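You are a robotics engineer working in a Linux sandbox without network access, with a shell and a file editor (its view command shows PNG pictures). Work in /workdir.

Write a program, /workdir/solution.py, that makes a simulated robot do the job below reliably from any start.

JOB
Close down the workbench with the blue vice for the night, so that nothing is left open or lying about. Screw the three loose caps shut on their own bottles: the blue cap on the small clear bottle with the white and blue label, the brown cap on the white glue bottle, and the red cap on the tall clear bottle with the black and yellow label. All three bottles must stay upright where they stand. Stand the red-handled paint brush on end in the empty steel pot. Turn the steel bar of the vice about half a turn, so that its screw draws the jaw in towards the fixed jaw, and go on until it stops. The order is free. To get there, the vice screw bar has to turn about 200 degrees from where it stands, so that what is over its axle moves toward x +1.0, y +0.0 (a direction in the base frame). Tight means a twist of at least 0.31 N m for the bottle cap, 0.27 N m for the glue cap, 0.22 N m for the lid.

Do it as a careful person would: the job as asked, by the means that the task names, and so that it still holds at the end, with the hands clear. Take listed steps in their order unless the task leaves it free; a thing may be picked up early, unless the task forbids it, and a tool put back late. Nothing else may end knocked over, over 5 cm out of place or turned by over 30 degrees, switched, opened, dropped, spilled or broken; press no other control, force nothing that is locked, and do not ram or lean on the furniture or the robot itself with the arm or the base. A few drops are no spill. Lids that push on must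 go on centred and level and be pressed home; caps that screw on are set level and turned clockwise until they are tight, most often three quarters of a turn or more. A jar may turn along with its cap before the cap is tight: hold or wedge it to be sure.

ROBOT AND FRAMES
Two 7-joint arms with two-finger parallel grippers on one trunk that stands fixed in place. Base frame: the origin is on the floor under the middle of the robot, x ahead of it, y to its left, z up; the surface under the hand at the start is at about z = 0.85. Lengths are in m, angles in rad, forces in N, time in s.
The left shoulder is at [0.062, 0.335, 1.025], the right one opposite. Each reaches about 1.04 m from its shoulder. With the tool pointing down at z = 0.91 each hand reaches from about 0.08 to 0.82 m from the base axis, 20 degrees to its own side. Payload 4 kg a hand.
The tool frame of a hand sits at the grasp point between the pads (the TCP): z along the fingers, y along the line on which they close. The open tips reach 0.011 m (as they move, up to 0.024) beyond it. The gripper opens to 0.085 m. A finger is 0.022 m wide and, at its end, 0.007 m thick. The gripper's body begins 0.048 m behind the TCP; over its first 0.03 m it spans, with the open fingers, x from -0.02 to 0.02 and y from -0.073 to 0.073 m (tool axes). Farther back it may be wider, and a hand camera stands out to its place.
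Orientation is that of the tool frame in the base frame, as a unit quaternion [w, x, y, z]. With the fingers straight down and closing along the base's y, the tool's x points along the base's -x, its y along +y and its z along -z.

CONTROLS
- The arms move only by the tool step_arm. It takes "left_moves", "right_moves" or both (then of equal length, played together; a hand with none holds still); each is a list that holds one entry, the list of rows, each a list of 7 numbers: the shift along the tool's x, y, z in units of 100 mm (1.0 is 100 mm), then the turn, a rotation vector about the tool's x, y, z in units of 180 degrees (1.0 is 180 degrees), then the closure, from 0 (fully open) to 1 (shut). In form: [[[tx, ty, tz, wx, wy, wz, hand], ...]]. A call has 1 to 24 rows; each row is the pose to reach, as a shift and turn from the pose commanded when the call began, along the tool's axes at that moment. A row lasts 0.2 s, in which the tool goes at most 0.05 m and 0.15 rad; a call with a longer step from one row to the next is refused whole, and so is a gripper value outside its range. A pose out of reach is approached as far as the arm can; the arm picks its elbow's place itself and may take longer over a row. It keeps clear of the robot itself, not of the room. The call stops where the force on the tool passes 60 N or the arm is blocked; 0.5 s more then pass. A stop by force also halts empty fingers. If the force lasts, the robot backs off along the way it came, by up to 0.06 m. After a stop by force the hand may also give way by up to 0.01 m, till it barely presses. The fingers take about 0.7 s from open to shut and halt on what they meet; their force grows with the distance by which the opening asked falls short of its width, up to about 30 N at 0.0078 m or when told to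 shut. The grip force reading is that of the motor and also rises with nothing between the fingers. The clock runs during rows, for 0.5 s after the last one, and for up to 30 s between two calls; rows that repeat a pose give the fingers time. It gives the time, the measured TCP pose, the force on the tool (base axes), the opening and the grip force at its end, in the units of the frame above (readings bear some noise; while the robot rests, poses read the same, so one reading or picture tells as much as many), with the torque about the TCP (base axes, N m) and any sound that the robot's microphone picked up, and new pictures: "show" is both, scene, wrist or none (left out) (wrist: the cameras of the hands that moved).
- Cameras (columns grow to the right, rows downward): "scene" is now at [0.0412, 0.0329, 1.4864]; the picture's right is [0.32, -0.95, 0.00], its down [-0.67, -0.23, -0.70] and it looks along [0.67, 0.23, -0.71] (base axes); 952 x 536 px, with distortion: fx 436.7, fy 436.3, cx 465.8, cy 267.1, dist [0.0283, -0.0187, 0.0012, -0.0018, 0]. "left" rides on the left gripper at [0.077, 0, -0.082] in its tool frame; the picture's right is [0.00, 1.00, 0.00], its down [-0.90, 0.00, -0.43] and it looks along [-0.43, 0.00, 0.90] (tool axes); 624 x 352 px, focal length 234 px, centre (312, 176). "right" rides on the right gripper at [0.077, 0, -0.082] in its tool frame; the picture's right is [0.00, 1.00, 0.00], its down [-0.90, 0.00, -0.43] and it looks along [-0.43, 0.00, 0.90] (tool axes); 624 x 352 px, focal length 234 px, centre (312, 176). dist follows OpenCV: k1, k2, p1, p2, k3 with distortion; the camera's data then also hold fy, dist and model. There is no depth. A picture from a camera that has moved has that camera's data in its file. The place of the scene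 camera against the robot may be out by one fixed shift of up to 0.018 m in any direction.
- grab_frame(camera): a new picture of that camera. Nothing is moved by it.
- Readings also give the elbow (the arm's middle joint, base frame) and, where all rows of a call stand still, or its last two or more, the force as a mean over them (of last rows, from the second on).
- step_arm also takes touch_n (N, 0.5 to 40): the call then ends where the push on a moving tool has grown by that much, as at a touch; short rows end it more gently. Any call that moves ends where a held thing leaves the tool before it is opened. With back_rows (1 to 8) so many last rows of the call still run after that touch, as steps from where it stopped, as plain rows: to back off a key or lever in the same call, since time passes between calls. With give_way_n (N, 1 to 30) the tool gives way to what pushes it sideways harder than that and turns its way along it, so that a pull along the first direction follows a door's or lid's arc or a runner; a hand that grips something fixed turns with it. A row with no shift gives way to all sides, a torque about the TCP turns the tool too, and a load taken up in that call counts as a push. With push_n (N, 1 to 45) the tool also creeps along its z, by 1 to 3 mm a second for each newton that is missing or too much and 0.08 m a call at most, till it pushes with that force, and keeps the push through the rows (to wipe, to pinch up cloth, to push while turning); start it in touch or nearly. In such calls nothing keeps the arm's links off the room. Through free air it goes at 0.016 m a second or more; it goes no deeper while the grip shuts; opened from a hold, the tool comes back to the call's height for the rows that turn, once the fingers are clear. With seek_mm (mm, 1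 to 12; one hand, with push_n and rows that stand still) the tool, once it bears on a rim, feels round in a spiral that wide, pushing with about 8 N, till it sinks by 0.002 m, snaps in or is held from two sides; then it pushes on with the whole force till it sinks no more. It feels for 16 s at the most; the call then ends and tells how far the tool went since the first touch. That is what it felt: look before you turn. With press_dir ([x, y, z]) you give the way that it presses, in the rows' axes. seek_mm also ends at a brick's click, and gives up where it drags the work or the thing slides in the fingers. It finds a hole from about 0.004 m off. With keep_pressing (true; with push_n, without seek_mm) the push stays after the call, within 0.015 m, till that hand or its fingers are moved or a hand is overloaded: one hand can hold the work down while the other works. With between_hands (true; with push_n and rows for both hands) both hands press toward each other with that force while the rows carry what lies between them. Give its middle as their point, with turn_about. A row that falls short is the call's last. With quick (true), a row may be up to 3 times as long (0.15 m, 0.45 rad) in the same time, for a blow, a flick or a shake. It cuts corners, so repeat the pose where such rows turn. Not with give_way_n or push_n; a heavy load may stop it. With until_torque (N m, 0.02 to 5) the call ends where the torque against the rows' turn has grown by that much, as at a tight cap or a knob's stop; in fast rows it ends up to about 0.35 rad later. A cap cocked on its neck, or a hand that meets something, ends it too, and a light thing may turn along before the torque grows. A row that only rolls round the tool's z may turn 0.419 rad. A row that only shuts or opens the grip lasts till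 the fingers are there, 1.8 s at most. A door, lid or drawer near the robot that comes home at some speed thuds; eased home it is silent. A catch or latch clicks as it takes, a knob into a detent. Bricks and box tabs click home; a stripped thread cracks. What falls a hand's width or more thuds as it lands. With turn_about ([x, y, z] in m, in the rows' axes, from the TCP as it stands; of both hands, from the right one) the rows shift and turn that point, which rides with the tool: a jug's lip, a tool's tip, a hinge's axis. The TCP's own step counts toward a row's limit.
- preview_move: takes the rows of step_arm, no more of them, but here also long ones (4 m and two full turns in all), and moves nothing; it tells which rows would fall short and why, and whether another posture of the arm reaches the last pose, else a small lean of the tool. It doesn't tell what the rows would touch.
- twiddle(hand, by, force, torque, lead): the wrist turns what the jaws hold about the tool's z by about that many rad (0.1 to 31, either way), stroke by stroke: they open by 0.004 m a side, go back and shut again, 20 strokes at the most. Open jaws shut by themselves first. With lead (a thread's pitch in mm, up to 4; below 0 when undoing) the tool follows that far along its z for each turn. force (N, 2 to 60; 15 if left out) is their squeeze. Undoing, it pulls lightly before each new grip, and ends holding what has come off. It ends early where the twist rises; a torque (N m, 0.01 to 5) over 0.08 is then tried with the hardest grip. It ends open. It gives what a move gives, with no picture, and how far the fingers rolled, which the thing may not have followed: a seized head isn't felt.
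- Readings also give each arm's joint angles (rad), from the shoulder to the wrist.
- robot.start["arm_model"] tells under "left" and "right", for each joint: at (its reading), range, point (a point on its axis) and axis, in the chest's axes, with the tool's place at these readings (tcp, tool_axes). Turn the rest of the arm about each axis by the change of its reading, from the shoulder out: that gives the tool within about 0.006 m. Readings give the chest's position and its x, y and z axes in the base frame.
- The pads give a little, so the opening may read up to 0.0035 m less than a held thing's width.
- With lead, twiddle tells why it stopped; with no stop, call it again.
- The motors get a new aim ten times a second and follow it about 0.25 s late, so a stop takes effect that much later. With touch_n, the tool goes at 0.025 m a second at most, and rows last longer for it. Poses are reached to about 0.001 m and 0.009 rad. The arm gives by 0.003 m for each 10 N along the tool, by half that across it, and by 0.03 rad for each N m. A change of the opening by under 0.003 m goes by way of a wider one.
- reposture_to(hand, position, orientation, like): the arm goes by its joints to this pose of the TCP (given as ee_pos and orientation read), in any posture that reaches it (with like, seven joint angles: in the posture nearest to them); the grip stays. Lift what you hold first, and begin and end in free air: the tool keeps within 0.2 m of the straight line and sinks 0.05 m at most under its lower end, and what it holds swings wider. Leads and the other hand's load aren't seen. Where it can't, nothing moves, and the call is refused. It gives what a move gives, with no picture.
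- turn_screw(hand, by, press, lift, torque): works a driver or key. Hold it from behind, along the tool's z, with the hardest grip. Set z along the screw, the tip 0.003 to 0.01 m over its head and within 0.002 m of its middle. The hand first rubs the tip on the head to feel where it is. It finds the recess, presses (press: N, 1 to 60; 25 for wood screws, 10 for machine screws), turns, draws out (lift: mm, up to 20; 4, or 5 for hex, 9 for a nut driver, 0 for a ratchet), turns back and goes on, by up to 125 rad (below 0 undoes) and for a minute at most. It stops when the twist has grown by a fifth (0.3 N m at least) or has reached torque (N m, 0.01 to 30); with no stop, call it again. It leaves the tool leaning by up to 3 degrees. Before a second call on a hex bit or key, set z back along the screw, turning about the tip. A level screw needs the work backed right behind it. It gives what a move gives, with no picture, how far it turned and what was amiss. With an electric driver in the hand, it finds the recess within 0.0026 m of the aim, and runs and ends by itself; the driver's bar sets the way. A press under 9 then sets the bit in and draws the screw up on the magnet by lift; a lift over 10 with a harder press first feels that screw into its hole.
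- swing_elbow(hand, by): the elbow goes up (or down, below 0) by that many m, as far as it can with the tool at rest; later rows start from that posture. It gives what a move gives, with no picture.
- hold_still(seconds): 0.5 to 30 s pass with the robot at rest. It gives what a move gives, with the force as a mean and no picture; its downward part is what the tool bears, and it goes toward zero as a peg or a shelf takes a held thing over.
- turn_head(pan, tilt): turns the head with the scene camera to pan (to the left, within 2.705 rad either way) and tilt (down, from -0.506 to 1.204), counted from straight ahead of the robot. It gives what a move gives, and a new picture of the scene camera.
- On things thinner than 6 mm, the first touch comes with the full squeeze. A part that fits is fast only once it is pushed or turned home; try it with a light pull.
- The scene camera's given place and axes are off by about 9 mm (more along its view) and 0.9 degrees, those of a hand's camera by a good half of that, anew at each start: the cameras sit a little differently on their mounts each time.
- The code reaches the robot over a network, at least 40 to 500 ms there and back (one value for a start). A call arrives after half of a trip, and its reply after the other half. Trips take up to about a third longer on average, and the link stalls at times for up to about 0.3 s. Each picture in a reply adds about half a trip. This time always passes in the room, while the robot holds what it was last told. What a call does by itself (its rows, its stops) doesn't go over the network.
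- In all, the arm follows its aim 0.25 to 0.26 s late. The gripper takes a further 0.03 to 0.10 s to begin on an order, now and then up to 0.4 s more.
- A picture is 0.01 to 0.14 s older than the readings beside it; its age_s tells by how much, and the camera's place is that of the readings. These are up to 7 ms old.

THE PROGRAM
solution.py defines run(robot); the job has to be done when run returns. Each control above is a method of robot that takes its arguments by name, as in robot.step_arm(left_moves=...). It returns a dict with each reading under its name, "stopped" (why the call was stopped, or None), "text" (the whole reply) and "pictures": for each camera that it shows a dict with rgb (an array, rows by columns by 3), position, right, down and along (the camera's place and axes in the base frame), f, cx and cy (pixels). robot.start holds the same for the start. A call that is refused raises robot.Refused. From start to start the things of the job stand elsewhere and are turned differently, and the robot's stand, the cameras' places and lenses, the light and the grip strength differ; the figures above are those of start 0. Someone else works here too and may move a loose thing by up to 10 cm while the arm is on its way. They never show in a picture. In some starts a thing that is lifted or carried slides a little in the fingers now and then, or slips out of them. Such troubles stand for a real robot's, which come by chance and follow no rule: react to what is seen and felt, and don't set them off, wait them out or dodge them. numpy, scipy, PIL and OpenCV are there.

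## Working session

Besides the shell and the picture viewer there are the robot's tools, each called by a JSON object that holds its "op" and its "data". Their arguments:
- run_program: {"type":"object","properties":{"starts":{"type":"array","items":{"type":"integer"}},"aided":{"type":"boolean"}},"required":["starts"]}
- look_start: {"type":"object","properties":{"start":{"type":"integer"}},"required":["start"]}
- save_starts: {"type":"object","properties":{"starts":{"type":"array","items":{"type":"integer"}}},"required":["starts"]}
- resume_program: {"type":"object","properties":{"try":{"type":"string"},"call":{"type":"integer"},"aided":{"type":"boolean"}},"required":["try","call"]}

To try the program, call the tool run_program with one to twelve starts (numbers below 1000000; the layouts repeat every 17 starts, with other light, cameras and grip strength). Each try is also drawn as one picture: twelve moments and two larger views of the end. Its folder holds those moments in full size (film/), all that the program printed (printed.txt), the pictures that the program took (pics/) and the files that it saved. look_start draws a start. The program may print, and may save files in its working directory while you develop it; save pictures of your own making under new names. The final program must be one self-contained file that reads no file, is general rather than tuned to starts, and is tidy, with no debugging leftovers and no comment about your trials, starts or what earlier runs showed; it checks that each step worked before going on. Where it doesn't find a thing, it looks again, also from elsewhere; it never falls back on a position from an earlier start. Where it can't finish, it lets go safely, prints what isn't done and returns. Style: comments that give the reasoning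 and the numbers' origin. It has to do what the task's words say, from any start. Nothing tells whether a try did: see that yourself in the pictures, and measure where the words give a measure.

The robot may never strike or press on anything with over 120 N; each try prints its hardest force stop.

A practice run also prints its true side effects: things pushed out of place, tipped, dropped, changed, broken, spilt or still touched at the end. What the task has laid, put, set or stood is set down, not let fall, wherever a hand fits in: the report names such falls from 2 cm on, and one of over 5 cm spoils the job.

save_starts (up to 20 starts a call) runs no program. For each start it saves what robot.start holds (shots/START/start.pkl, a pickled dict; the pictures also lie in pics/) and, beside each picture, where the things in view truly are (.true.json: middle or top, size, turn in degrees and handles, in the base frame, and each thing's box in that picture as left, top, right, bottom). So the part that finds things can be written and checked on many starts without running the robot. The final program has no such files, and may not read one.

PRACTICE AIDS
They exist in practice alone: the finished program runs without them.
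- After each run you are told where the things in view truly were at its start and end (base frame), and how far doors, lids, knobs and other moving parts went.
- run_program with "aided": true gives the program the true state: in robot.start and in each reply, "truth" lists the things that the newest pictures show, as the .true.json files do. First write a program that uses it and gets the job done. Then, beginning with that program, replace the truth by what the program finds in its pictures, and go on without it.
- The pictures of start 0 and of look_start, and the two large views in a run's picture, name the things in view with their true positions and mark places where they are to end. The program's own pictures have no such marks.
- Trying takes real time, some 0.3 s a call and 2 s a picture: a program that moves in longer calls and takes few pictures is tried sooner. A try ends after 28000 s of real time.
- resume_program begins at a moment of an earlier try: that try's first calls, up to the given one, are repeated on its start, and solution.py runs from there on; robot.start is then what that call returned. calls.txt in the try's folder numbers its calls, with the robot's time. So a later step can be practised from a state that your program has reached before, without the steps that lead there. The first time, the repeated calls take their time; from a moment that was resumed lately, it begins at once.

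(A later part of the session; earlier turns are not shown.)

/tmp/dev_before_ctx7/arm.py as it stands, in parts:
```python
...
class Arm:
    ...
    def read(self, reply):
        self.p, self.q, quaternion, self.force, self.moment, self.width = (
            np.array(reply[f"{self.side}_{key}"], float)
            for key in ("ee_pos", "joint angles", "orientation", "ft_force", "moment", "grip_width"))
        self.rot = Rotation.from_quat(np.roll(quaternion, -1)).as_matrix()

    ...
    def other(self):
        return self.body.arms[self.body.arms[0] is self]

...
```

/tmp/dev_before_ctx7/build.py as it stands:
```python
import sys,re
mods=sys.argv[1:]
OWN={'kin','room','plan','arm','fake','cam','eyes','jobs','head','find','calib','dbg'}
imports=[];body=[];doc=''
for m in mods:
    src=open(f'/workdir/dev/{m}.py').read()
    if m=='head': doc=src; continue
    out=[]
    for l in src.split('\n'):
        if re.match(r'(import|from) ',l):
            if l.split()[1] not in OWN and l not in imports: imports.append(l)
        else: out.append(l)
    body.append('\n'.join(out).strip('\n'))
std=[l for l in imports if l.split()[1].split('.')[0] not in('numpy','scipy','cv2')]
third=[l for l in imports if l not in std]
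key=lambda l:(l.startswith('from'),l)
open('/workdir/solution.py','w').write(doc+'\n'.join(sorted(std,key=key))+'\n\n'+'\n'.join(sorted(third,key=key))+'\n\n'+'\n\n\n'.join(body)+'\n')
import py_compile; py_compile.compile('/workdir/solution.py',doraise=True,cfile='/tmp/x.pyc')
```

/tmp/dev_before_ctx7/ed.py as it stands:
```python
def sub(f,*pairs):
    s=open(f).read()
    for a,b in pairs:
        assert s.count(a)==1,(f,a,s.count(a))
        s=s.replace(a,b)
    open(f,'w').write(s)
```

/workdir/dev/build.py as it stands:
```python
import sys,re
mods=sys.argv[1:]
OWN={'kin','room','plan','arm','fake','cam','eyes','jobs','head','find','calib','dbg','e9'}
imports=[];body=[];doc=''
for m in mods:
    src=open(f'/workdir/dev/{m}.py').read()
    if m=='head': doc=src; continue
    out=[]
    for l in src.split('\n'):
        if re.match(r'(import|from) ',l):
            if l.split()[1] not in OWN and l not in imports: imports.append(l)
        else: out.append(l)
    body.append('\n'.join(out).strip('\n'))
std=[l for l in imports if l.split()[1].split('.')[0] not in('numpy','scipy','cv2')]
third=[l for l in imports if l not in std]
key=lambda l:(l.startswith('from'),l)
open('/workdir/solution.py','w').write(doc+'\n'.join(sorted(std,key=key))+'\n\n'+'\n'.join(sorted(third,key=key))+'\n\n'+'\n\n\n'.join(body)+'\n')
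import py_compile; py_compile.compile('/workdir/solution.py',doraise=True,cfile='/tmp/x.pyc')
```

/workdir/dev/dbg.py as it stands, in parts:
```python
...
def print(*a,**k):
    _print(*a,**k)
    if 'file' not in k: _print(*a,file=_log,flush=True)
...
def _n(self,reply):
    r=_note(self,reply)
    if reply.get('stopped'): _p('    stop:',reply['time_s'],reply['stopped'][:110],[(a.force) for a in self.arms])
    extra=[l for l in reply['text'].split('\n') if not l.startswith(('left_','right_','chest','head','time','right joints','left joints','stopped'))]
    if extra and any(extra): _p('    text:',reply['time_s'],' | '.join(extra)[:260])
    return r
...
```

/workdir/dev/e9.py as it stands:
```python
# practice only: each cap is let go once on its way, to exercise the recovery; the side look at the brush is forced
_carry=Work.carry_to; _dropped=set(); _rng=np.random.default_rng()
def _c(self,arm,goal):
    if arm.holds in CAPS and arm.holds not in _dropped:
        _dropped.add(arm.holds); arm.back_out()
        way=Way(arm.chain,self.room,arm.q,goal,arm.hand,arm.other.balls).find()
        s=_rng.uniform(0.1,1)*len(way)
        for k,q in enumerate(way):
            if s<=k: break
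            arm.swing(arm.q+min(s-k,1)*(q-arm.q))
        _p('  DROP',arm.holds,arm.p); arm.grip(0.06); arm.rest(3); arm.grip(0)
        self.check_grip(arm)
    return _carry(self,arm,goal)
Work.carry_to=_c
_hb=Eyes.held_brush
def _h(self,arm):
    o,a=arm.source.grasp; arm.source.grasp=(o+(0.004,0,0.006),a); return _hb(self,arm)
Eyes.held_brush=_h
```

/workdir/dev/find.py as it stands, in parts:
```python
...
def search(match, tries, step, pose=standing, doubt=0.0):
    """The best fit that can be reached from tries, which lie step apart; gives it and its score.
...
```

{"op": "resume_program", "data": {"try": "024_start120", "call": 38, "aided": true}}

```text
start 120: the program ran to its end; ended at 98 s after 1 calls; force stops 0; side effects: none; picture: runs/025_start120/film.png
truly, at the start (base frame, m): alcohol bottle middle [0.605, 0.334, 0.924], turned 117.0 degrees; round glue bottle middle [0.651, 0.236, 0.914], turned -54.0 degrees; sugar soap bottle middle [0.824, 0.322, 0.971], turned 31.0 degrees; paint brush middle [0.634, 0.029, 0.856], turned -152.0 degrees; brush pot middle [0.962, 0.282, 0.89], turned 165.0 degrees; foam model stand middle [1.564, -1.463, 0.943], turned -90.0 degrees; vice screw bar middle [0.38, -0.149, 0.896], turned to 200.0 degrees (shut 0.0, open 200.0); vice jaw middle [0.38, -0.074, 0.92], slid to 0.0033 (shut 0.0, open 0.08); wood stain tin middle [0.45, 0.425, 0.909], turned -10.0 degrees
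truly, at the end (base frame, m): alcohol bottle middle [0.605, 0.334, 0.924], turned 117.0 degrees; round glue bottle middle [0.651, 0.236, 0.914], turned -54.0 degrees; sugar soap bottle middle [0.824, 0.322, 0.971], turned 31.0 degrees; paint brush middle [0.634, 0.029, 0.856], turned -152.0 degrees; brush pot middle [0.962, 0.282, 0.89], turned 165.0 degrees; foam model stand middle [1.564, -1.463, 0.943], turned -90.0 degrees; vice screw bar middle [0.38, -0.149, 0.896], turned to 200.0 degrees (shut 0.0, open 200.0); bottle cap middle [0.683, 0.12, 0.858], turned -90.0 degrees; lid middle [0.75, 0.445, 1.023], turned -10.0 degrees; lid middle [0.773, 0.12, 0.861], turned -90.0 degrees; glue cap middle [0.461, 0.154, 0.858], turned -159.0 degrees; spray can middle [0.75, 0.445, 0.939], turned -10.0 degrees; wood stain tin middle [0.45, 0.425, 0.909], turned -10.0 degrees; left side bench drawer middle [0.678, 0.155, 0.711], slid to 0.0 (shut 0.0, open 0.385); vice jaw middle [0.38, -0.074, 0.92], slid to 0.0033 (shut 0.0, open 0.08); resin cup middle [1.0, 0.4, 0.88], turned -90.0 degrees
truly, parts that move: vice screw bar turns from 0 (shut) to 200 (open) degrees: 200 at the start, 200 to 200 on the way, 200 at the end; vice jaw slides from 0 (shut) to 80 (open) mm: 3.3 at the start, 3.3 to 3.3 on the way, 3.3 at the end; left side bench drawer slides from 0 (shut) to 385 (open) mm: 0 at the start, 0 to 0 on the way, 0 at the end
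```

{"op": "resume_program", "data": {"try": "024_start120", "call": 329, "aided": true}}

```text
start 120: the program ran to its end; ended at 563 s after 1 calls; force stops 0; side effects: glue/cap was dropped, not set down; white spirit/cap was dropped, not set down; picture: runs/026_start120/film.png
truly, at the start (base frame, m): alcohol bottle middle [0.605, 0.334, 0.924], turned 117.0 degrees; round glue bottle middle [0.651, 0.236, 0.914], turned -54.0 degrees; sugar soap bottle middle [0.824, 0.322, 0.971], turned 31.0 degrees; paint brush middle [0.634, 0.029, 0.856], turned -152.0 degrees; brush pot middle [0.962, 0.282, 0.89], turned 165.0 degrees; foam model stand middle [1.564, -1.463, 0.943], turned -90.0 degrees; vice screw bar middle [0.38, -0.149, 0.896], turned to 200.0 degrees (shut 0.0, open 200.0); vice jaw middle [0.38, -0.074, 0.92], slid to 0.0033 (shut 0.0, open 0.08); wood stain tin middle [0.45, 0.425, 0.909], turned -10.0 degrees
truly, at the end (base frame, m): alcohol bottle middle [0.605, 0.334, 0.924], turned 117.0 degrees; round glue bottle middle [0.653, 0.236, 0.914], turned -61.0 degrees; sugar soap bottle middle [0.824, 0.322, 0.971], turned 31.0 degrees; paint brush middle [0.634, 0.029, 0.856], turned -152.0 degrees; brush pot middle [0.962, 0.282, 0.89], turned 165.0 degrees; foam model stand middle [1.564, -1.463, 0.943], turned -90.0 degrees; vice screw bar middle [0.38, -0.149, 0.896], turned to 200.0 degrees (shut 0.0, open 200.0); lid middle [0.75, 0.445, 1.023], turned -10.0 degrees; bottle cap middle [0.704, 0.122, 0.858], turned -88.0 degrees; lid middle [0.83, 0.184, 0.861], turned -141.0 degrees; spray can middle [0.75, 0.445, 0.939], turned -10.0 degrees; resin cup middle [1.0, 0.4, 0.88], turned -90.0 degrees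; glue cap middle [0.52, -0.026, 0.865], turned -80.0 degrees; plywood former middle [1.023, 0.045, 0.853], turned 0.0 degrees; measuring cup middle [1.07, 0.31, 0.88], turned -90.0 degrees; wood stain tin middle [0.45, 0.425, 0.909], turned -10.0 degrees
truly, parts that move: vice screw bar turns from 0 (shut) to 200 (open) degrees: 200 at the start, 200 to 200 on the way, 200 at the end; vice jaw slides from 0 (shut) to 80 (open) mm: 3.3 at the start, 3.3 to 3.3 on the way, 3.3 at the end; left side bench drawer slides from 0 (shut) to 385 (open) mm: 0 at the start, 0 to 0 on the way, 0 at the end
```

```bash
cd /workdir; cat > solution.py <<'E'
def run(robot):
    s = robot.start
    print(s["time_s"], s["right_ee_pos"], s["right_grip_width"], s.get("stopped"))
    r = robot.hold_still(seconds=3)
    print(r["right_grip_width"], r["text"][-120:])
E
sed -n 66,72p runs/026_start120/calls.txt
```

```text
66 137.2 s step_arm
67 138.5 s step_arm
68 139.7 s step_arm
69 144.1 s reposture_to
70 145.2 s step_arm
71 150.6 s reposture_to
72 150.7 s grab_frame
```

{"op": "resume_program", "data": {"try": "024_start120", "call": 69, "aided": true}}

```text
start 120: the program ran to its end; ended at 148 s after 1 calls; force stops 0; side effects: glue/cap is still touched; picture: runs/027_start120/film.png
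truly, at the start (base frame, m): alcohol bottle middle [0.605, 0.334, 0.924], turned 117.0 degrees; round glue bottle middle [0.651, 0.236, 0.914], turned -54.0 degrees; sugar soap bottle middle [0.824, 0.322, 0.971], turned 31.0 degrees; paint brush middle [0.634, 0.029, 0.856], turned -152.0 degrees; brush pot middle [0.962, 0.282, 0.89], turned 165.0 degrees; foam model stand middle [1.564, -1.463, 0.943], turned -90.0 degrees; vice screw bar middle [0.38, -0.149, 0.896], turned to 200.0 degrees (shut 0.0, open 200.0); vice jaw middle [0.38, -0.074, 0.92], slid to 0.0033 (shut 0.0, open 0.08); wood stain tin middle [0.45, 0.425, 0.909], turned -10.0 degrees
truly, at the end (base frame, m): alcohol bottle middle [0.605, 0.334, 0.924], turned 117.0 degrees; round glue bottle middle [0.651, 0.236, 0.914], turned -54.0 degrees; sugar soap bottle middle [0.824, 0.322, 0.971], turned 31.0 degrees; paint brush middle [0.634, 0.029, 0.856], turned -152.0 degrees; brush pot middle [0.962, 0.282, 0.89], turned 165.0 degrees; foam model stand middle [1.564, -1.463, 0.943], turned -90.0 degrees; vice screw bar middle [0.38, -0.149, 0.896], turned to 200.0 degrees (shut 0.0, open 200.0); glue cap middle [0.411, 0.098, 0.962], turned -142.0 degrees; vice jaw middle [0.38, -0.074, 0.92], slid to 0.0033 (shut 0.0, open 0.08); bottle cap middle [0.683, 0.12, 0.858], turned -90.0 degrees; wood stain tin middle [0.45, 0.425, 0.909], turned -10.0 degrees; lid middle [0.773, 0.12, 0.861], turned -90.0 degrees
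truly, parts that move: vice screw bar turns from 0 (shut) to 200 (open) degrees: 200 at the start, 200 to 200 on the way, 200 at the end; vice jaw slides from 0 (shut) to 80 (open) mm: 3.3 at the start, 3.3 to 3.3 on the way, 3.3 at the end; left side bench drawer slides from 0 (shut) to 385 (open) mm: 0 at the start, 0 to 0 on the way, 0 at the end
144.1 [0.409, 0.1031, 0.9827] 0.0293 None
0.0293 : [-0.0001, -0.0, 1.0249]
chest axes: [[1.0, 0.0, 0.0], [0.0, 1.0, 0.0], [0.0, 0.0, 1.0]]
head pan, tilt: [0.216, 0.806]
```

```bash
cd /workdir/dev; python3 - <<'E'
from ed import sub
sub('dbg.py',("[(a.force) for a in self.arms])","[(a.force,a.p.round(3)) for a in self.arms if a.holds] if 'left the tool' in reply['stopped'] else '')"))
E
python3 build.py kin room plan arm cam find eyes jobs dbg
```

```text
(no output)
```

{"op": "run_program", "data": {"starts": [121,122,123,124,125,126,127,128], "aided": true}}

```text
start 121: the program ran to its end; ended at 556 s after 292 calls; force stops 0; side effects: none; picture: runs/028_start121/film.png
truly, at the start (base frame, m): alcohol bottle middle [0.503, 0.249, 0.924], turned 59.0 degrees; round glue bottle middle [0.269, 0.291, 0.914], turned 0.0 degrees; sugar soap bottle middle [0.737, 0.246, 0.971], turned -110.0 degrees; paint brush middle [0.571, 0.011, 0.856], turned -153.0 degrees; brush pot middle [0.838, 0.204, 0.89], turned 82.0 degrees; vice screw bar middle [0.38, -0.149, 0.896], turned to 200.0 degrees (shut 0.0, open 200.0); vice jaw middle [0.38, -0.074, 0.92], slid to 0.0033 (shut 0.0, open 0.08); wood stain tin middle [0.45, 0.425, 0.909], turned -10.0 degrees; glue cap middle [0.413, 0.12, 0.858], turned -90.0 degrees; bottle cap middle [0.503, 0.12, 0.858], turned -90.0 degrees; lid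 middle [0.593, 0.12, 0.861], turned -90.0 degrees
truly, at the end (base frame, m): alcohol bottle middle [0.503, 0.248, 0.924], turned 59.0 degrees; round glue bottle middle [0.269, 0.291, 0.914], turned -1.0 degrees; sugar soap bottle middle [0.737, 0.246, 0.971], turned -109.0 degrees; paint brush middle [0.845, 0.22, 0.924], turned -114.0 degrees; brush pot middle [0.838, 0.204, 0.89], turned 82.0 degrees; foam model stand middle [1.564, -1.463, 0.943], turned -90.0 degrees; vice screw bar middle [0.38, -0.145, 0.896], turned to -0.0 degrees (shut 0.0, open 200.0); bottle cap middle [0.503, 0.248, 0.994], turned 53.0 degrees; glue cap middle [0.269, 0.291, 0.974], turned 23.0 degrees
truly, parts that move: vice screw bar turns from 0 (shut) to 200 (open) degrees: 200 at the start, -0 to 200 on the way, -0 at the end; vice jaw slides from 0 (shut) to 80 (open) mm: 3.3 at the start, -0 to 3.3 on the way, -0 at the end; left side bench drawer slides from 0 (shut) to 385 (open) mm: 0 at the start, 0 to 0 on the way, 0 at the end
Done: closing the glue bottle.
Done: closing the small bottle.
Done: closing the tall bottle.
Done: standing the brush in the pot.
Done: closing the vice.
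All five jobs are done.

start 122: the program ran to its end; ended at 540 s after 326 calls; force stops 0; side effects: none; picture: runs/028_start122/film.png
truly, at the start (base frame, m): alcohol bottle middle [0.643, 0.362, 0.924], turned -124.0 degrees; round glue bottle middle [0.368, 0.234, 0.914], turned 1.0 degrees; sugar soap bottle middle [0.95, 0.198, 0.971], turned -72.0 degrees; paint brush middle [0.539, 0.022, 0.856], turned -144.0 degrees; brush pot middle [0.818, 0.044, 0.89], turned -119.0 degrees; vice screw bar middle [0.38, -0.148, 0.896], turned to 200.0 degrees (shut 0.0, open 200.0); vice jaw middle [0.38, -0.074, 0.92], slid to 0.0033 (shut 0.0, open 0.08); wood stain tin middle [0.45, 0.425, 0.909], turned -10.0 degrees
truly, at the end (base frame, m): alcohol bottle middle [0.644, 0.362, 0.924], turned -120.0 degrees; round glue bottle middle [0.367, 0.234, 0.914], turned 2.0 degrees; sugar soap bottle middle [0.95, 0.2, 0.971], turned -72.0 degrees; paint brush middle [0.83, 0.056, 0.924], turned -136.0 degrees; brush pot middle [0.818, 0.044, 0.89], turned -119.0 degrees; foam model stand middle [1.565, -1.462, 0.943], turned -90.0 degrees; vice screw bar middle [0.38, -0.145, 0.896], turned to -0.0 degrees (shut 0.0, open 200.0); glue cap middle [0.367, 0.234, 0.974], turned 5.0 degrees
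truly, parts that move: vice screw bar turns from 0 (shut) to 200 (open) degrees: 200 at the start, -0 to 200 on the way, -0 at the end; vice jaw slides from 0 (shut) to 80 (open) mm: 3.3 at the start, -0 to 3.3 on the way, -0 at the end; left side bench drawer slides from 0 (shut) to 385 (open) mm: 0 at the start, 0 to 0 on the way, 0 at the end
Done: closing the glue bottle.
Done: closing the small bottle.
Done: closing the tall bottle.
Done: standing the brush in the pot.
Done: closing the vice.
All five jobs are done.

start 123: the program ran to its end; ended at 644 s after 339 calls; force stops 0; side effects: none; picture: runs/028_start123/film.png
truly, at the start (base frame, m): alcohol bottle middle [0.649, 0.464, 0.924], turned -175.0 degrees; round glue bottle middle [0.326, 0.169, 0.914], turned 150.0 degrees; sugar soap bottle middle [0.802, 0.342, 0.971], turned -70.0 degrees; paint brush middle [0.861, 0.14, 0.856], turned -172.0 degrees; brush pot middle [0.706, 0.213, 0.89], turned 92.0 degrees; foam model stand middle [1.564, -1.463, 0.943], turned -90.0 degrees; vice screw bar middle [0.38, -0.149, 0.896], turned to 200.0 degrees (shut 0.0, open 200.0); vice jaw middle [0.38, -0.074, 0.92], slid to 0.0033 (shut 0.0, open 0.08); wood stain tin middle [0.45, 0.425, 0.909], turned -10.0 degrees; glue cap middle [0.565, 0.12, 0.858], turned -90.0 degrees; bottle cap middle [0.655, 0.12, 0.858], turned -90.0 degrees
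truly, at the end (base frame, m): alcohol bottle middle [0.648, 0.464, 0.924], turned -175.0 degrees; round glue bottle middle [0.326, 0.168, 0.914], turned 150.0 degrees; sugar soap bottle middle [0.8, 0.341, 0.971], turned -71.0 degrees; paint brush middle [0.706, 0.195, 0.924], turned 89.0 degrees; brush pot middle [0.706, 0.213, 0.89], turned 92.0 degrees; foam model stand middle [1.564, -1.463, 0.943], turned -90.0 degrees; vice screw bar middle [0.38, -0.145, 0.896], turned to -0.0 degrees (shut 0.0, open 200.0); glue cap middle [0.326, 0.168, 0.974], turned -35.0 degrees
truly, parts that move: vice screw bar turns from 0 (shut) to 200 (open) degrees: 200 at the start, -0 to 200 on the way, -0 at the end; vice jaw slides from 0 (shut) to 80 (open) mm: 3.3 at the start, -0 to 3.3 on the way, 0 at the end; left side bench drawer slides from 0 (shut) to 385 (open) mm: 0 at the start, 0 to 0 on the way, 0 at the end
Done: closing the glue bottle.
Done: closing the small bottle.
Done: closing the tall bottle.
Done: standing the brush in the pot.
Done: closing the vice.
All five jobs are done.

start 124: the program ran to its end; ended at 569 s after 293 calls; force stops 0; side effects: none; picture: runs/028_start124/film.png
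truly, at the start (base frame, m): alcohol bottle middle [0.702, 0.417, 0.924], turned 120.0 degrees; round glue bottle middle [0.555, 0.351, 0.914], turned 122.0 degrees; sugar soap bottle middle [0.853, 0.314, 0.971], turned -146.0 degrees; paint brush middle [0.566, 0.116, 0.856], turned 7.0 degrees; brush pot middle [0.723, 0.014, 0.89], turned -14.0 degrees; vice screw bar middle [0.43, -0.099, 0.896], turned to 200.0 degrees (shut 0.0, open 200.0); vice jaw middle [0.43, -0.024, 0.92], slid to 0.0033 (shut 0.0, open 0.08); wood stain tin middle [0.5, 0.475, 0.909], turned -10.0 degrees
truly, at the end (base frame, m): alcohol bottle middle [0.702, 0.417, 0.924], turned 120.0 degrees; round glue bottle middle [0.556, 0.351, 0.914], turned 121.0 degrees; sugar soap bottle middle [0.854, 0.316, 0.971], turned -146.0 degrees; paint brush middle [0.722, -0.004, 0.924], turned 87.0 degrees; brush pot middle [0.723, 0.014, 0.89], turned -14.0 degrees; foam model stand middle [1.614, -1.413, 0.943], turned -90.0 degrees; vice screw bar middle [0.43, -0.095, 0.896], turned to -0.0 degrees (shut 0.0, open 200.0)
truly, parts that move: vice screw bar turns from 0 (shut) to 200 (open) degrees: 200 at the start, -0 to 200 on the way, -0 at the end; vice jaw slides from 0 (shut) to 80 (open) mm: 3.3 at the start, -0 to 3.3 on the way, -0 at the end; left side bench drawer slides from 0 (shut) to 385 (open) mm: 0 at the start, 0 to 0 on the way, 0 at the end
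Done: closing the glue bottle.
Done: closing the small bottle.
Done: closing the tall bottle.
Done: standing the brush in the pot.
Done: closing the vice.
All five jobs are done.

start 125: the program ran to its end; ended at 603 s after 298 calls; force stops 0; side effects: none; picture: runs/028_start125/film.png
truly, at the start (base frame, m): alcohol bottle middle [0.573, 0.318, 0.924], turned -82.0 degrees; round glue bottle middle [0.417, 0.236, 0.914], turned 70.0 degrees; sugar soap bottle middle [0.714, 0.33, 0.971], turned -174.0 degrees; paint brush middle [0.554, 0.031, 0.856], turned -161.0 degrees; brush pot middle [0.891, 0.26, 0.89], turned 39.0 degrees; vice screw bar middle [0.38, -0.099, 0.896], turned to 200.0 degrees (shut 0.0, open 200.0); vice jaw middle [0.38, -0.024, 0.92], slid to 0.0033 (shut 0.0, open 0.08); wood stain tin middle [0.45, 0.475, 0.909], turned -10.0 degrees; glue cap middle [0.422, 0.17, 0.858], turned -90.0 degrees; bottle cap middle [0.512, 0.17, 0.858], turned -90.0 degrees; lid middle [0.602, 0.17, 0.861], turned -90.0 degrees
truly, at the end (base frame, m): alcohol bottle middle [0.574, 0.318, 0.924], turned -82.0 degrees; round glue bottle middle [0.418, 0.235, 0.914], turned 70.0 degrees; sugar soap bottle middle [0.713, 0.33, 0.971], turned -173.0 degrees; paint brush middle [0.891, 0.263, 0.931], turned 39.0 degrees; brush pot middle [0.891, 0.26, 0.89], turned 39.0 degrees; foam model stand middle [1.564, -1.413, 0.943], turned -90.0 degrees; vice screw bar middle [0.38, -0.095, 0.896], turned to -0.0 degrees (shut 0.0, open 200.0); glue cap middle [0.418, 0.235, 0.974], turned 116.0 degrees; bottle cap middle [0.574, 0.318, 0.994], turned 42.0 degrees; lid middle [0.713, 0.33, 1.086], turned 84.0 degrees
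truly, parts that move: vice screw bar turns from 0 (shut) to 200 (open) degrees: 200 at the start, -0 to 200 on the way, -0 at the end; vice jaw slides from 0 (shut) to 80 (open) mm: 3.3 at the start, -0 to 3.3 on the way, -0 at the end; left side bench drawer slides from 0 (shut) to 385 (open) mm: 0 at the start, 0 to 0 on the way, 0 at the end
Done: closing the glue bottle.
Done: closing the small bottle.
Done: closing the tall bottle.
Done: standing the brush in the pot.
Done: closing the vice.
All five jobs are done.

start 126: the program ran to its end; ended at 574 s after 311 calls; force stops 0; side effects: none; picture: runs/028_start126/film.png
truly, at the start (base frame, m): alcohol bottle middle [0.513, 0.21, 0.924], turned -59.0 degrees; round glue bottle middle [0.329, 0.423, 0.914], turned -144.0 degrees; sugar soap bottle middle [0.631, 0.427, 0.971], turned 176.0 degrees; paint brush middle [0.564, -0.009, 0.856], turned -134.0 degrees; brush pot middle [0.69, 0.007, 0.89], turned -46.0 degrees; foam model stand middle [1.564, -1.463, 0.943], turned -90.0 degrees; vice screw bar middle [0.38, -0.149, 0.896], turned to 200.0 degrees (shut 0.0, open 200.0); vice jaw middle [0.38, -0.074, 0.92], slid to 0.0033 (shut 0.0, open 0.08); wood stain tin middle [0.45, 0.425, 0.909], turned -10.0 degrees; bottle cap middle [0.501, 0.12, 0.858], turned -90.0 degrees; glue cap middle [0.411, 0.12, 0.858], turned -90.0 degrees; lid middle [0.591, 0.12, 0.861], turned -90.0 degrees
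truly, at the end (base frame, m): alcohol bottle middle [0.513, 0.21, 0.924], turned -59.0 degrees; round glue bottle middle [0.33, 0.424, 0.914], turned -144.0 degrees; sugar soap bottle middle [0.631, 0.427, 0.971], turned 176.0 degrees; paint brush middle [0.692, 0.007, 0.931], turned 85.0 degrees; brush pot middle [0.69, 0.007, 0.89], turned -46.0 degrees; foam model stand middle [1.564, -1.463, 0.943], turned -90.0 degrees; vice screw bar middle [0.38, -0.145, 0.896], turned to -0.0 degrees (shut 0.0, open 200.0); lid middle [0.631, 0.427, 1.086], turned 12.0 degrees; bottle cap middle [0.513, 0.21, 0.994], turned 130.0 degrees; glue cap middle [0.33, 0.424, 0.974], turned -3.0 degrees
truly, parts that move: vice screw bar turns from 0 (shut) to 200 (open) degrees: 200 at the start, -0 to 200 on the way, -0 at the end; vice jaw slides from 0 (shut) to 80 (open) mm: 3.3 at the start, -0 to 3.3 on the way, -0 at the end; left side bench drawer slides from 0 (shut) to 385 (open) mm: 0 at the start, 0 to 0 on the way, 0 at the end
Done: closing the glue bottle.
Done: closing the small bottle.
Done: closing the tall bottle.
Done: standing the brush in the pot.
Done: closing the vice.
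All five jobs are done.

start 127: the program ran to its end; ended at 727 s after 389 calls; force stops 0; side effects: none; picture: runs/028_start127/film.png
truly, at the start (base frame, m): alcohol bottle middle [0.758, -0.164, 0.924], turned 91.0 degrees; round glue bottle middle [0.406, 0.161, 0.914], turned 127.0 degrees; sugar soap bottle middle [0.904, 0.148, 0.971], turned -174.0 degrees; paint brush middle [0.519, -0.113, 0.856], turned -110.0 degrees; brush pot middle [0.957, -0.138, 0.89], turned -64.0 degrees; vice screw bar middle [0.305, -0.091, 0.896], turned to 200.0 degrees (shut 0.0, open 200.0); vice jaw middle [0.358, -0.038, 0.92], slid to 0.0033 (shut 0.0, open 0.08); glue cap middle [0.555, 0.039, 0.858], turned -135.0 degrees
truly, at the end (base frame, m): alcohol bottle middle [0.759, -0.165, 0.924], turned 91.0 degrees; round glue bottle middle [0.406, 0.161, 0.914], turned 127.0 degrees; sugar soap bottle middle [0.904, 0.149, 0.971], turned -173.0 degrees; paint brush middle [0.956, -0.139, 0.931], turned -44.0 degrees; brush pot middle [0.957, -0.138, 0.89], turned -64.0 degrees; vice screw bar middle [0.307, -0.089, 0.896], turned to -0.0 degrees (shut 0.0, open 200.0); glue cap middle [0.406, 0.161, 0.974], turned -4.0 degrees
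truly, parts that move: vice screw bar turns from 0 (shut) to 200 (open) degrees: 200 at the start, -0 to 200 on the way, -0 at the end; vice jaw slides from 0 (shut) to 80 (open) mm: 3.3 at the start, -0 to 3.3 on the way, -0 at the end; left side bench drawer slides from 0 (shut) to 385 (open) mm: 0 at the start, 0 to 0 on the way, 0 at the end
Done: closing the glue bottle.
While closing the small bottle: the right arm was stopped on its way: stopped (right hand): the held thing left the tool; the commanded pose is now the measured one.
While closing the small bottle: the blue cap is not quite as it was seen before.
While closing the small bottle: the blue cap is not quite as it was seen before.
Done: closing the small bottle.
Done: closing the tall bottle.
Done: standing the brush in the pot.
Done: closing the vice.
All five jobs are done.

start 128: the program ran to its end; ended at 581 s after 314 calls; force stops 0; side effects: none; picture: runs/028_start128/film.png
truly, at the start (base frame, m): alcohol bottle middle [0.654, 0.303, 0.924], turned -165.0 degrees; round glue bottle middle [0.447, 0.157, 0.914], turned 173.0 degrees; sugar soap bottle middle [0.712, 0.143, 0.971], turned 14.0 degrees; paint brush middle [0.595, -0.066, 0.856], turned -80.0 degrees; brush pot middle [0.787, -0.094, 0.89], turned -111.0 degrees; foam model stand middle [1.565, -1.512, 0.943], turned -90.0 degrees; vice screw bar middle [0.38, -0.198, 0.896], turned to 200.0 degrees (shut 0.0, open 200.0); vice jaw middle [0.38, -0.124, 0.92], slid to 0.0033 (shut 0.0, open 0.08); glue cap middle [0.384, 0.07, 0.858], turned -90.0 degrees; bottle cap middle [0.474, 0.07, 0.858], turned -90.0 degrees; wood stain tin middle [0.45, 0.375, 0.909], turned -10.0 degrees; lid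 middle [0.564, 0.07, 0.861], turned -90.0 degrees
truly, at the end (base frame, m): alcohol bottle middle [0.654, 0.302, 0.924], turned -167.0 degrees; round glue bottle middle [0.448, 0.156, 0.914], turned 172.0 degrees; sugar soap bottle middle [0.712, 0.144, 0.971], turned 15.0 degrees; paint brush middle [0.79, -0.077, 0.924], turned -99.0 degrees; brush pot middle [0.787, -0.094, 0.89], turned -111.0 degrees; foam model stand middle [1.565, -1.512, 0.943], turned -90.0 degrees; vice screw bar middle [0.38, -0.195, 0.896], turned to -0.0 degrees (shut 0.0, open 200.0); glue cap middle [0.448, 0.156, 0.974], turned -84.0 degrees
truly, parts that move: vice screw bar turns from 0 (shut) to 200 (open) degrees: 200 at the start, -0 to 200 on the way, -0 at the end; vice jaw slides from 0 (shut) to 80 (open) mm: 3.3 at the start, -0 to 3.3 on the way, -0 at the end; left side bench drawer slides from 0 (shut) to 385 (open) mm: 0 at the start, 0 to 0 on the way, 0 at the end
Done: closing the glue bottle.
Done: closing the small bottle.
Done: closing the tall bottle.
Done: standing the brush in the pot.
Done: closing the vice.
All five jobs are done.
```

```bash
cd /workdir/dev; cat > scan.py <<'E'
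import re,sys,glob,collections
import numpy as np
first=sys.argv[1]; sc=collections.defaultdict(list); er=collections.defaultdict(list); tw=collections.defaultdict(list); other=collections.defaultdict(list)
for d in sorted(glob.glob('/workdir/runs/0*')):
    r=d.split('/')[-1]
    if r<first or r[:3] in('024','025','026','027') or not glob.glob(d+'/log.txt'): continue
    L=open(d+'/log.txt').read().split('\n'); r=r[9:]
    for i,l in enumerate(L):
        m=re.search(r'(hunt|confirm) (.+) (\d+)v s=(\S+) (True|False) err \[([^\]]*)\]',l)
        if m:
            s=max(map(float,m[4].split('/'))); e=np.array(m[6].split(),float); key=(m[1] if m[3]=='11' or m[3]=='1' else 'multi',m[2])
            if m[5]=='True':
                sc[key].append((s,r))
                if np.abs(e[:2]).max()<10: er[key].append((round(float(np.hypot(*e[:2])),1),r))
                else: other['far'].append((r,m[2],s))
            else: other['miss '+m[2]].append(r)
        m=re.search(r"((?:\[-?\d\.\d\d\])+)  screw_cap \['(\w+)",l)
        if m: tw[m[2]].append(float(re.findall(r'-?\d\.\d\d',m[1])[-1]))
        m=re.search(r'text: \S+ (.*)',l)
        if m: other[re.sub(r'[-\d.]+','#',m[1])[:70]].append(r)
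        m=re.search(r'score (\S+)',l)
        if m: sc[('score',L[i+1].split()[0]+(L[i+1].split()[1] if 'capped' in L[i+1] else ''))].append((float(m[1]),r))
        m=re.search(r"potted \['(\S+)'",l)
        if m: sc[('score','potted')].append((float(m[1]),r))
        if 'TRACE' in l or 'left the tool; the' in l and 'stop:' in l: print(r,l[:14],l[-75:])
for k in sorted(sc): print(*k,len(sc[k]),'low',*[f'{s:.2f}@{r}' for s,r in sorted(sc[k])[:3]],'| err',*[f'{s}@{r}' for s,r in sorted(er[k])[::-1][:2]])
for k,v in tw.items(): print(k,min(v),np.median(v),max(v))
for k,v in other.items(): print(k,len(v),v[:8])
E
python3 scan.py 021
```

```text
107     stop: 563. is now the measured one [array([0.9, 1.1, 0.8]), array([ 0. ,  0.9, -1.5])]
111     stop: 443. is now the measured one [array([0.2, 0.3, 1.2]), array([ 0.4,  0.5, -0.4])]
111     stop: 474. now the measured one [array([ 0.6, -0.9,  0.6]), array([ 0. ,  0.1, -4.2])]
111     stop: 526. now the measured one [array([-0.4,  0.1, -0.4]), array([ 0.3,  0. , -0.5])]
20     stop: 458. now the measured one [array([ 0.4, -0.2,  0.6]), array([-1.2,  0. , -0.1])]
127     stop: 197. measured one [(array([ 0.4, -2.5,  0.7]), array([ 0.697, -0.133,  1.069]))]
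confirm blue cap 52 low 0.60@127 0.63@127 0.64@127 | err 2.0@127 2.0@123
confirm brown cap 44 low 0.41@111 0.41@127 0.41@128 | err 1.5@23 1.5@123
confirm brush 61 low 0.31@127 0.36@127 0.38@107 | err 8.0@101 4.4@108
confirm glue bottle 69 low 0.24@106 0.24@123 0.27@100 | err 1.8@127 1.8@126
confirm pot 2 low 0.32@125 0.33@122 | err 4.8@122 2.9@125
confirm red cap 46 low 0.62@122 0.63@122 0.63@20 | err 1.8@106 1.5@123
confirm small bottle 65 low 0.24@126 0.31@101 0.32@115 | err 8.2@126 2.8@116
confirm tall bottle 44 low 0.16@111 0.16@121 0.16@124 | err 6.9@106 2.4@121
hunt blue cap 21 low 0.64@101 0.64@122 0.64@20 | err 1.5@100 1.3@107
hunt brown cap 21 low 0.48@20 0.49@116 0.50@101 | err 1.5@101 1.4@114
hunt brush 21 low 0.33@101 0.40@106 0.41@111 | err 3.0@124 2.5@107
hunt glue bottle 21 low 0.24@115 0.26@105 0.26@106 | err 1.2@116 1.0@19
hunt pot 21 low 0.52@124 0.54@107 0.54@116 | err 1.9@100 1.6@125
hunt red cap 21 low 0.59@107 0.59@122 0.59@20 | err 1.5@128 1.5@100
hunt small bottle 21 low 0.32@126 0.33@101 0.34@115 | err 1.6@128 1.5@105
hunt spray can 21 low 0.55@101 0.57@111 0.59@105 | err 2.8@116 2.6@114
hunt tall bottle 21 low 0.23@128 0.24@100 0.24@126 | err 1.6@114 1.5@19
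hunt tin 21 low 0.39@125 0.43@113 0.44@107 | err 1.8@19 1.5@20
multi blue cap 2 low 0.54@127 0.68@127 | err 0.5@127
multi brown cap 1 low 0.67@127 | err 0.9@127
multi brush 7 low 0.27@116 0.41@111 0.41@20 | err 3.5@107 2.5@111
multi glue bottle 1 low 0.24@127 | err 0.9@127
multi pot 23 low 0.41@105 0.44@116 0.46@108 | err 1.9@100 1.5@116
multi red cap 1 low 0.66@127 | err 0.7@127
multi small bottle 2 low 0.27@127 0.31@123 | err 1.6@123 0.4@127
multi tall bottle 12 low 0.17@128 0.18@113 0.20@108 | err 1.5@19 1.2@128
multi tin 1 low 0.44@127 | err 0.3@127
score bar_angle 66 low 0.47@127 0.49@115 0.51@106 | err
score capped['glue 23 low 0.49@106 0.52@101 0.53@100 | err
score capped['small 23 low 0.04@127 0.61@100 0.63@124 | err
score capped['tall 22 low 0.51@124 0.52@106 0.52@122 | err
score potted 27 low 0.00@107 0.00@111 0.00@111 | err
glue 0.44 0.47 0.54
small 0.48 0.53 0.59
tall 0.39 0.41 0.45
the left tool went since the first touch: [#, #, #] 32 ['100', '101', '101', '105', '106', '107', '107', '108']
miss pot 27 ['100', '101', '101', '101', '101', '101', '105', '105']
left hand out of reach, approached as far as the arm can: row # (row # 8 ['101', '108', '111', '113', '114', '23', '125', '128']
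miss tall bottle 22 ['101', '101', '105', '107', '108', '111', '111', '113']
right hand out of reach, approached as far as the arm can: row # (row  2 ['105', '122']
heard: thud 1 ['107']
heard: thud, thud 1 ['111']
miss brush 2 ['116', '116']
miss small bottle 1 ['123']
far 1 [('127', 'blue cap', 0.54)]
```

```bash
cd /workdir; ls dev runs; wc -l dev/*.py
```

```text
dev:
arm.py
base.py
build.py
cam.py
data.py
dbg.py
e1.py
e2.py
e3.py
e4.py
e5.py
e6.py
e7.py
e8.py
e9.py
ed.py
eyes.py
fake.py
find.py
g4.py
jobs.py
kin.py
layouts.py
ld.py
ls.py
m0.jpg
m1.jpg
m2.jpg
mont.py
o1.txt
o2.txt
old
p4
plan.py
pv.py
room.py
scan.py
sv.py
t1.py
t2.py
t_a.py
t_b.py
t_b2.py
t_br.py
t_c3.py
t_c4.py
t_c5.py
t_c6.py
t_c7.py
t_cal.py
t_cal2.py
t_cap.py
t_col.py
t_col2.py
t_d.py
t_dbg.py
t_f1.py
t_f2.py
t_h.py
t_h2.py
t_hb.py
t_hb2.py
t_i.py
t_i2.py
t_i3.py
t_kin.py
t_l.py
t_lay.py
t_lb.py
t_n.py
t_o.py
t_o2.py
t_o3.py
t_p.py
t_p2.py
t_p3.py
t_p4.py
t_plan.py
t_r.py
t_s.py
t_s2.py
t_s3.py
t_s4.py
t_tb.py
t_tour.py
t_v.py
t_v2.py
t_v3.py
t_v4.py
t_w.py
t_x.py
t_y.py
v.jpg

runs:
002_start0
003_start0
004_start0
005_start0
006_start0
007_start0
008_start0
009_start0
010_start0
011_start1
011_start15
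011_start16
011_start4
011_start8
013_start19
013_start22
014_start22
015_start22
016_start20
016_start23
016_start26
017_start20
017_start23
017_start26
018_start102
018_start103
018_start104
018_start109
018_start110
018_start112
019_start100
019_start101
019_start103
019_start105
019_start106
019_start107
019_start108
019_start111
019_start113
019_start114
019_start115
019_start116
020_start103
021_start100
021_start101
021_start105
021_start106
021_start107
021_start108
022_start111
023_start113
023_start114
023_start115
023_start116
023_start19
023_start20
023_start23
024_start120
025_start120
026_start120
027_start120
028_start121
028_start122
028_start123
028_start124
028_start125
028_start126
028_start127
028_start128
   170 dev/arm.py
    60 dev/base.py
    18 dev/build.py
   198 dev/cam.py
    59 dev/data.py
   108 dev/dbg.py
    25 dev/e1.py
    10 dev/e2.py
    36 dev/e3.py
    10 dev/e4.py
    46 dev/e5.py
    20 dev/e6.py
    23 dev/e7.py
    20 dev/e8.py
    18 dev/e9.py
     6 dev/ed.py
   290 dev/eyes.py
    69 dev/fake.py
   240 dev/find.py
    36 dev/g4.py
   449 dev/jobs.py
   120 dev/kin.py
    25 dev/layouts.py
    30 dev/ld.py
    12 dev/ls.py
    13 dev/mont.py
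   541 dev/plan.py
    19 dev/pv.py
   211 dev/room.py
    28 dev/scan.py
    19 dev/sv.py
    27 dev/t1.py
    10 dev/t2.py
    21 dev/t_a.py
    23 dev/t_b.py
    14 dev/t_b2.py
    19 dev/t_br.py
    13 dev/t_c3.py
    22 dev/t_c4.py
    19 dev/t_c5.py
    12 dev/t_c6.py
    24 dev/t_c7.py
    60 dev/t_cal.py
    30 dev/t_cal2.py
    15 dev/t_cap.py
    14 dev/t_col.py
    37 dev/t_col2.py
    25 dev/t_d.py
    15 dev/t_dbg.py
    15 dev/t_f1.py
    17 dev/t_f2.py
     8 dev/t_h.py
    34 dev/t_h2.py
    38 dev/t_hb.py
    23 dev/t_hb2.py
    13 dev/t_i.py
    13 dev/t_i2.py
    10 dev/t_i3.py
    14 dev/t_kin.py
    11 dev/t_l.py
     8 dev/t_lay.py
    23 dev/t_lb.py
    13 dev/t_n.py
    15 dev/t_o.py
    11 dev/t_o2.py
    12 dev/t_o3.py
    21 dev/t_p.py
    13 dev/t_p2.py
    10 dev/t_p3.py
     9 dev/t_p4.py
    13 dev/t_plan.py
    14 dev/t_r.py
    15 dev/t_s.py
    18 dev/t_s2.py
    14 dev/t_s3.py
    20 dev/t_s4.py
    32 dev/t_tb.py
    12 dev/t_tour.py
    31 dev/t_v.py
    17 dev/t_v2.py
    14 dev/t_v3.py
    14 dev/t_v4.py
    16 dev/t_w.py
     9 dev/t_x.py
    16 dev/t_y.py
  3915 total
```

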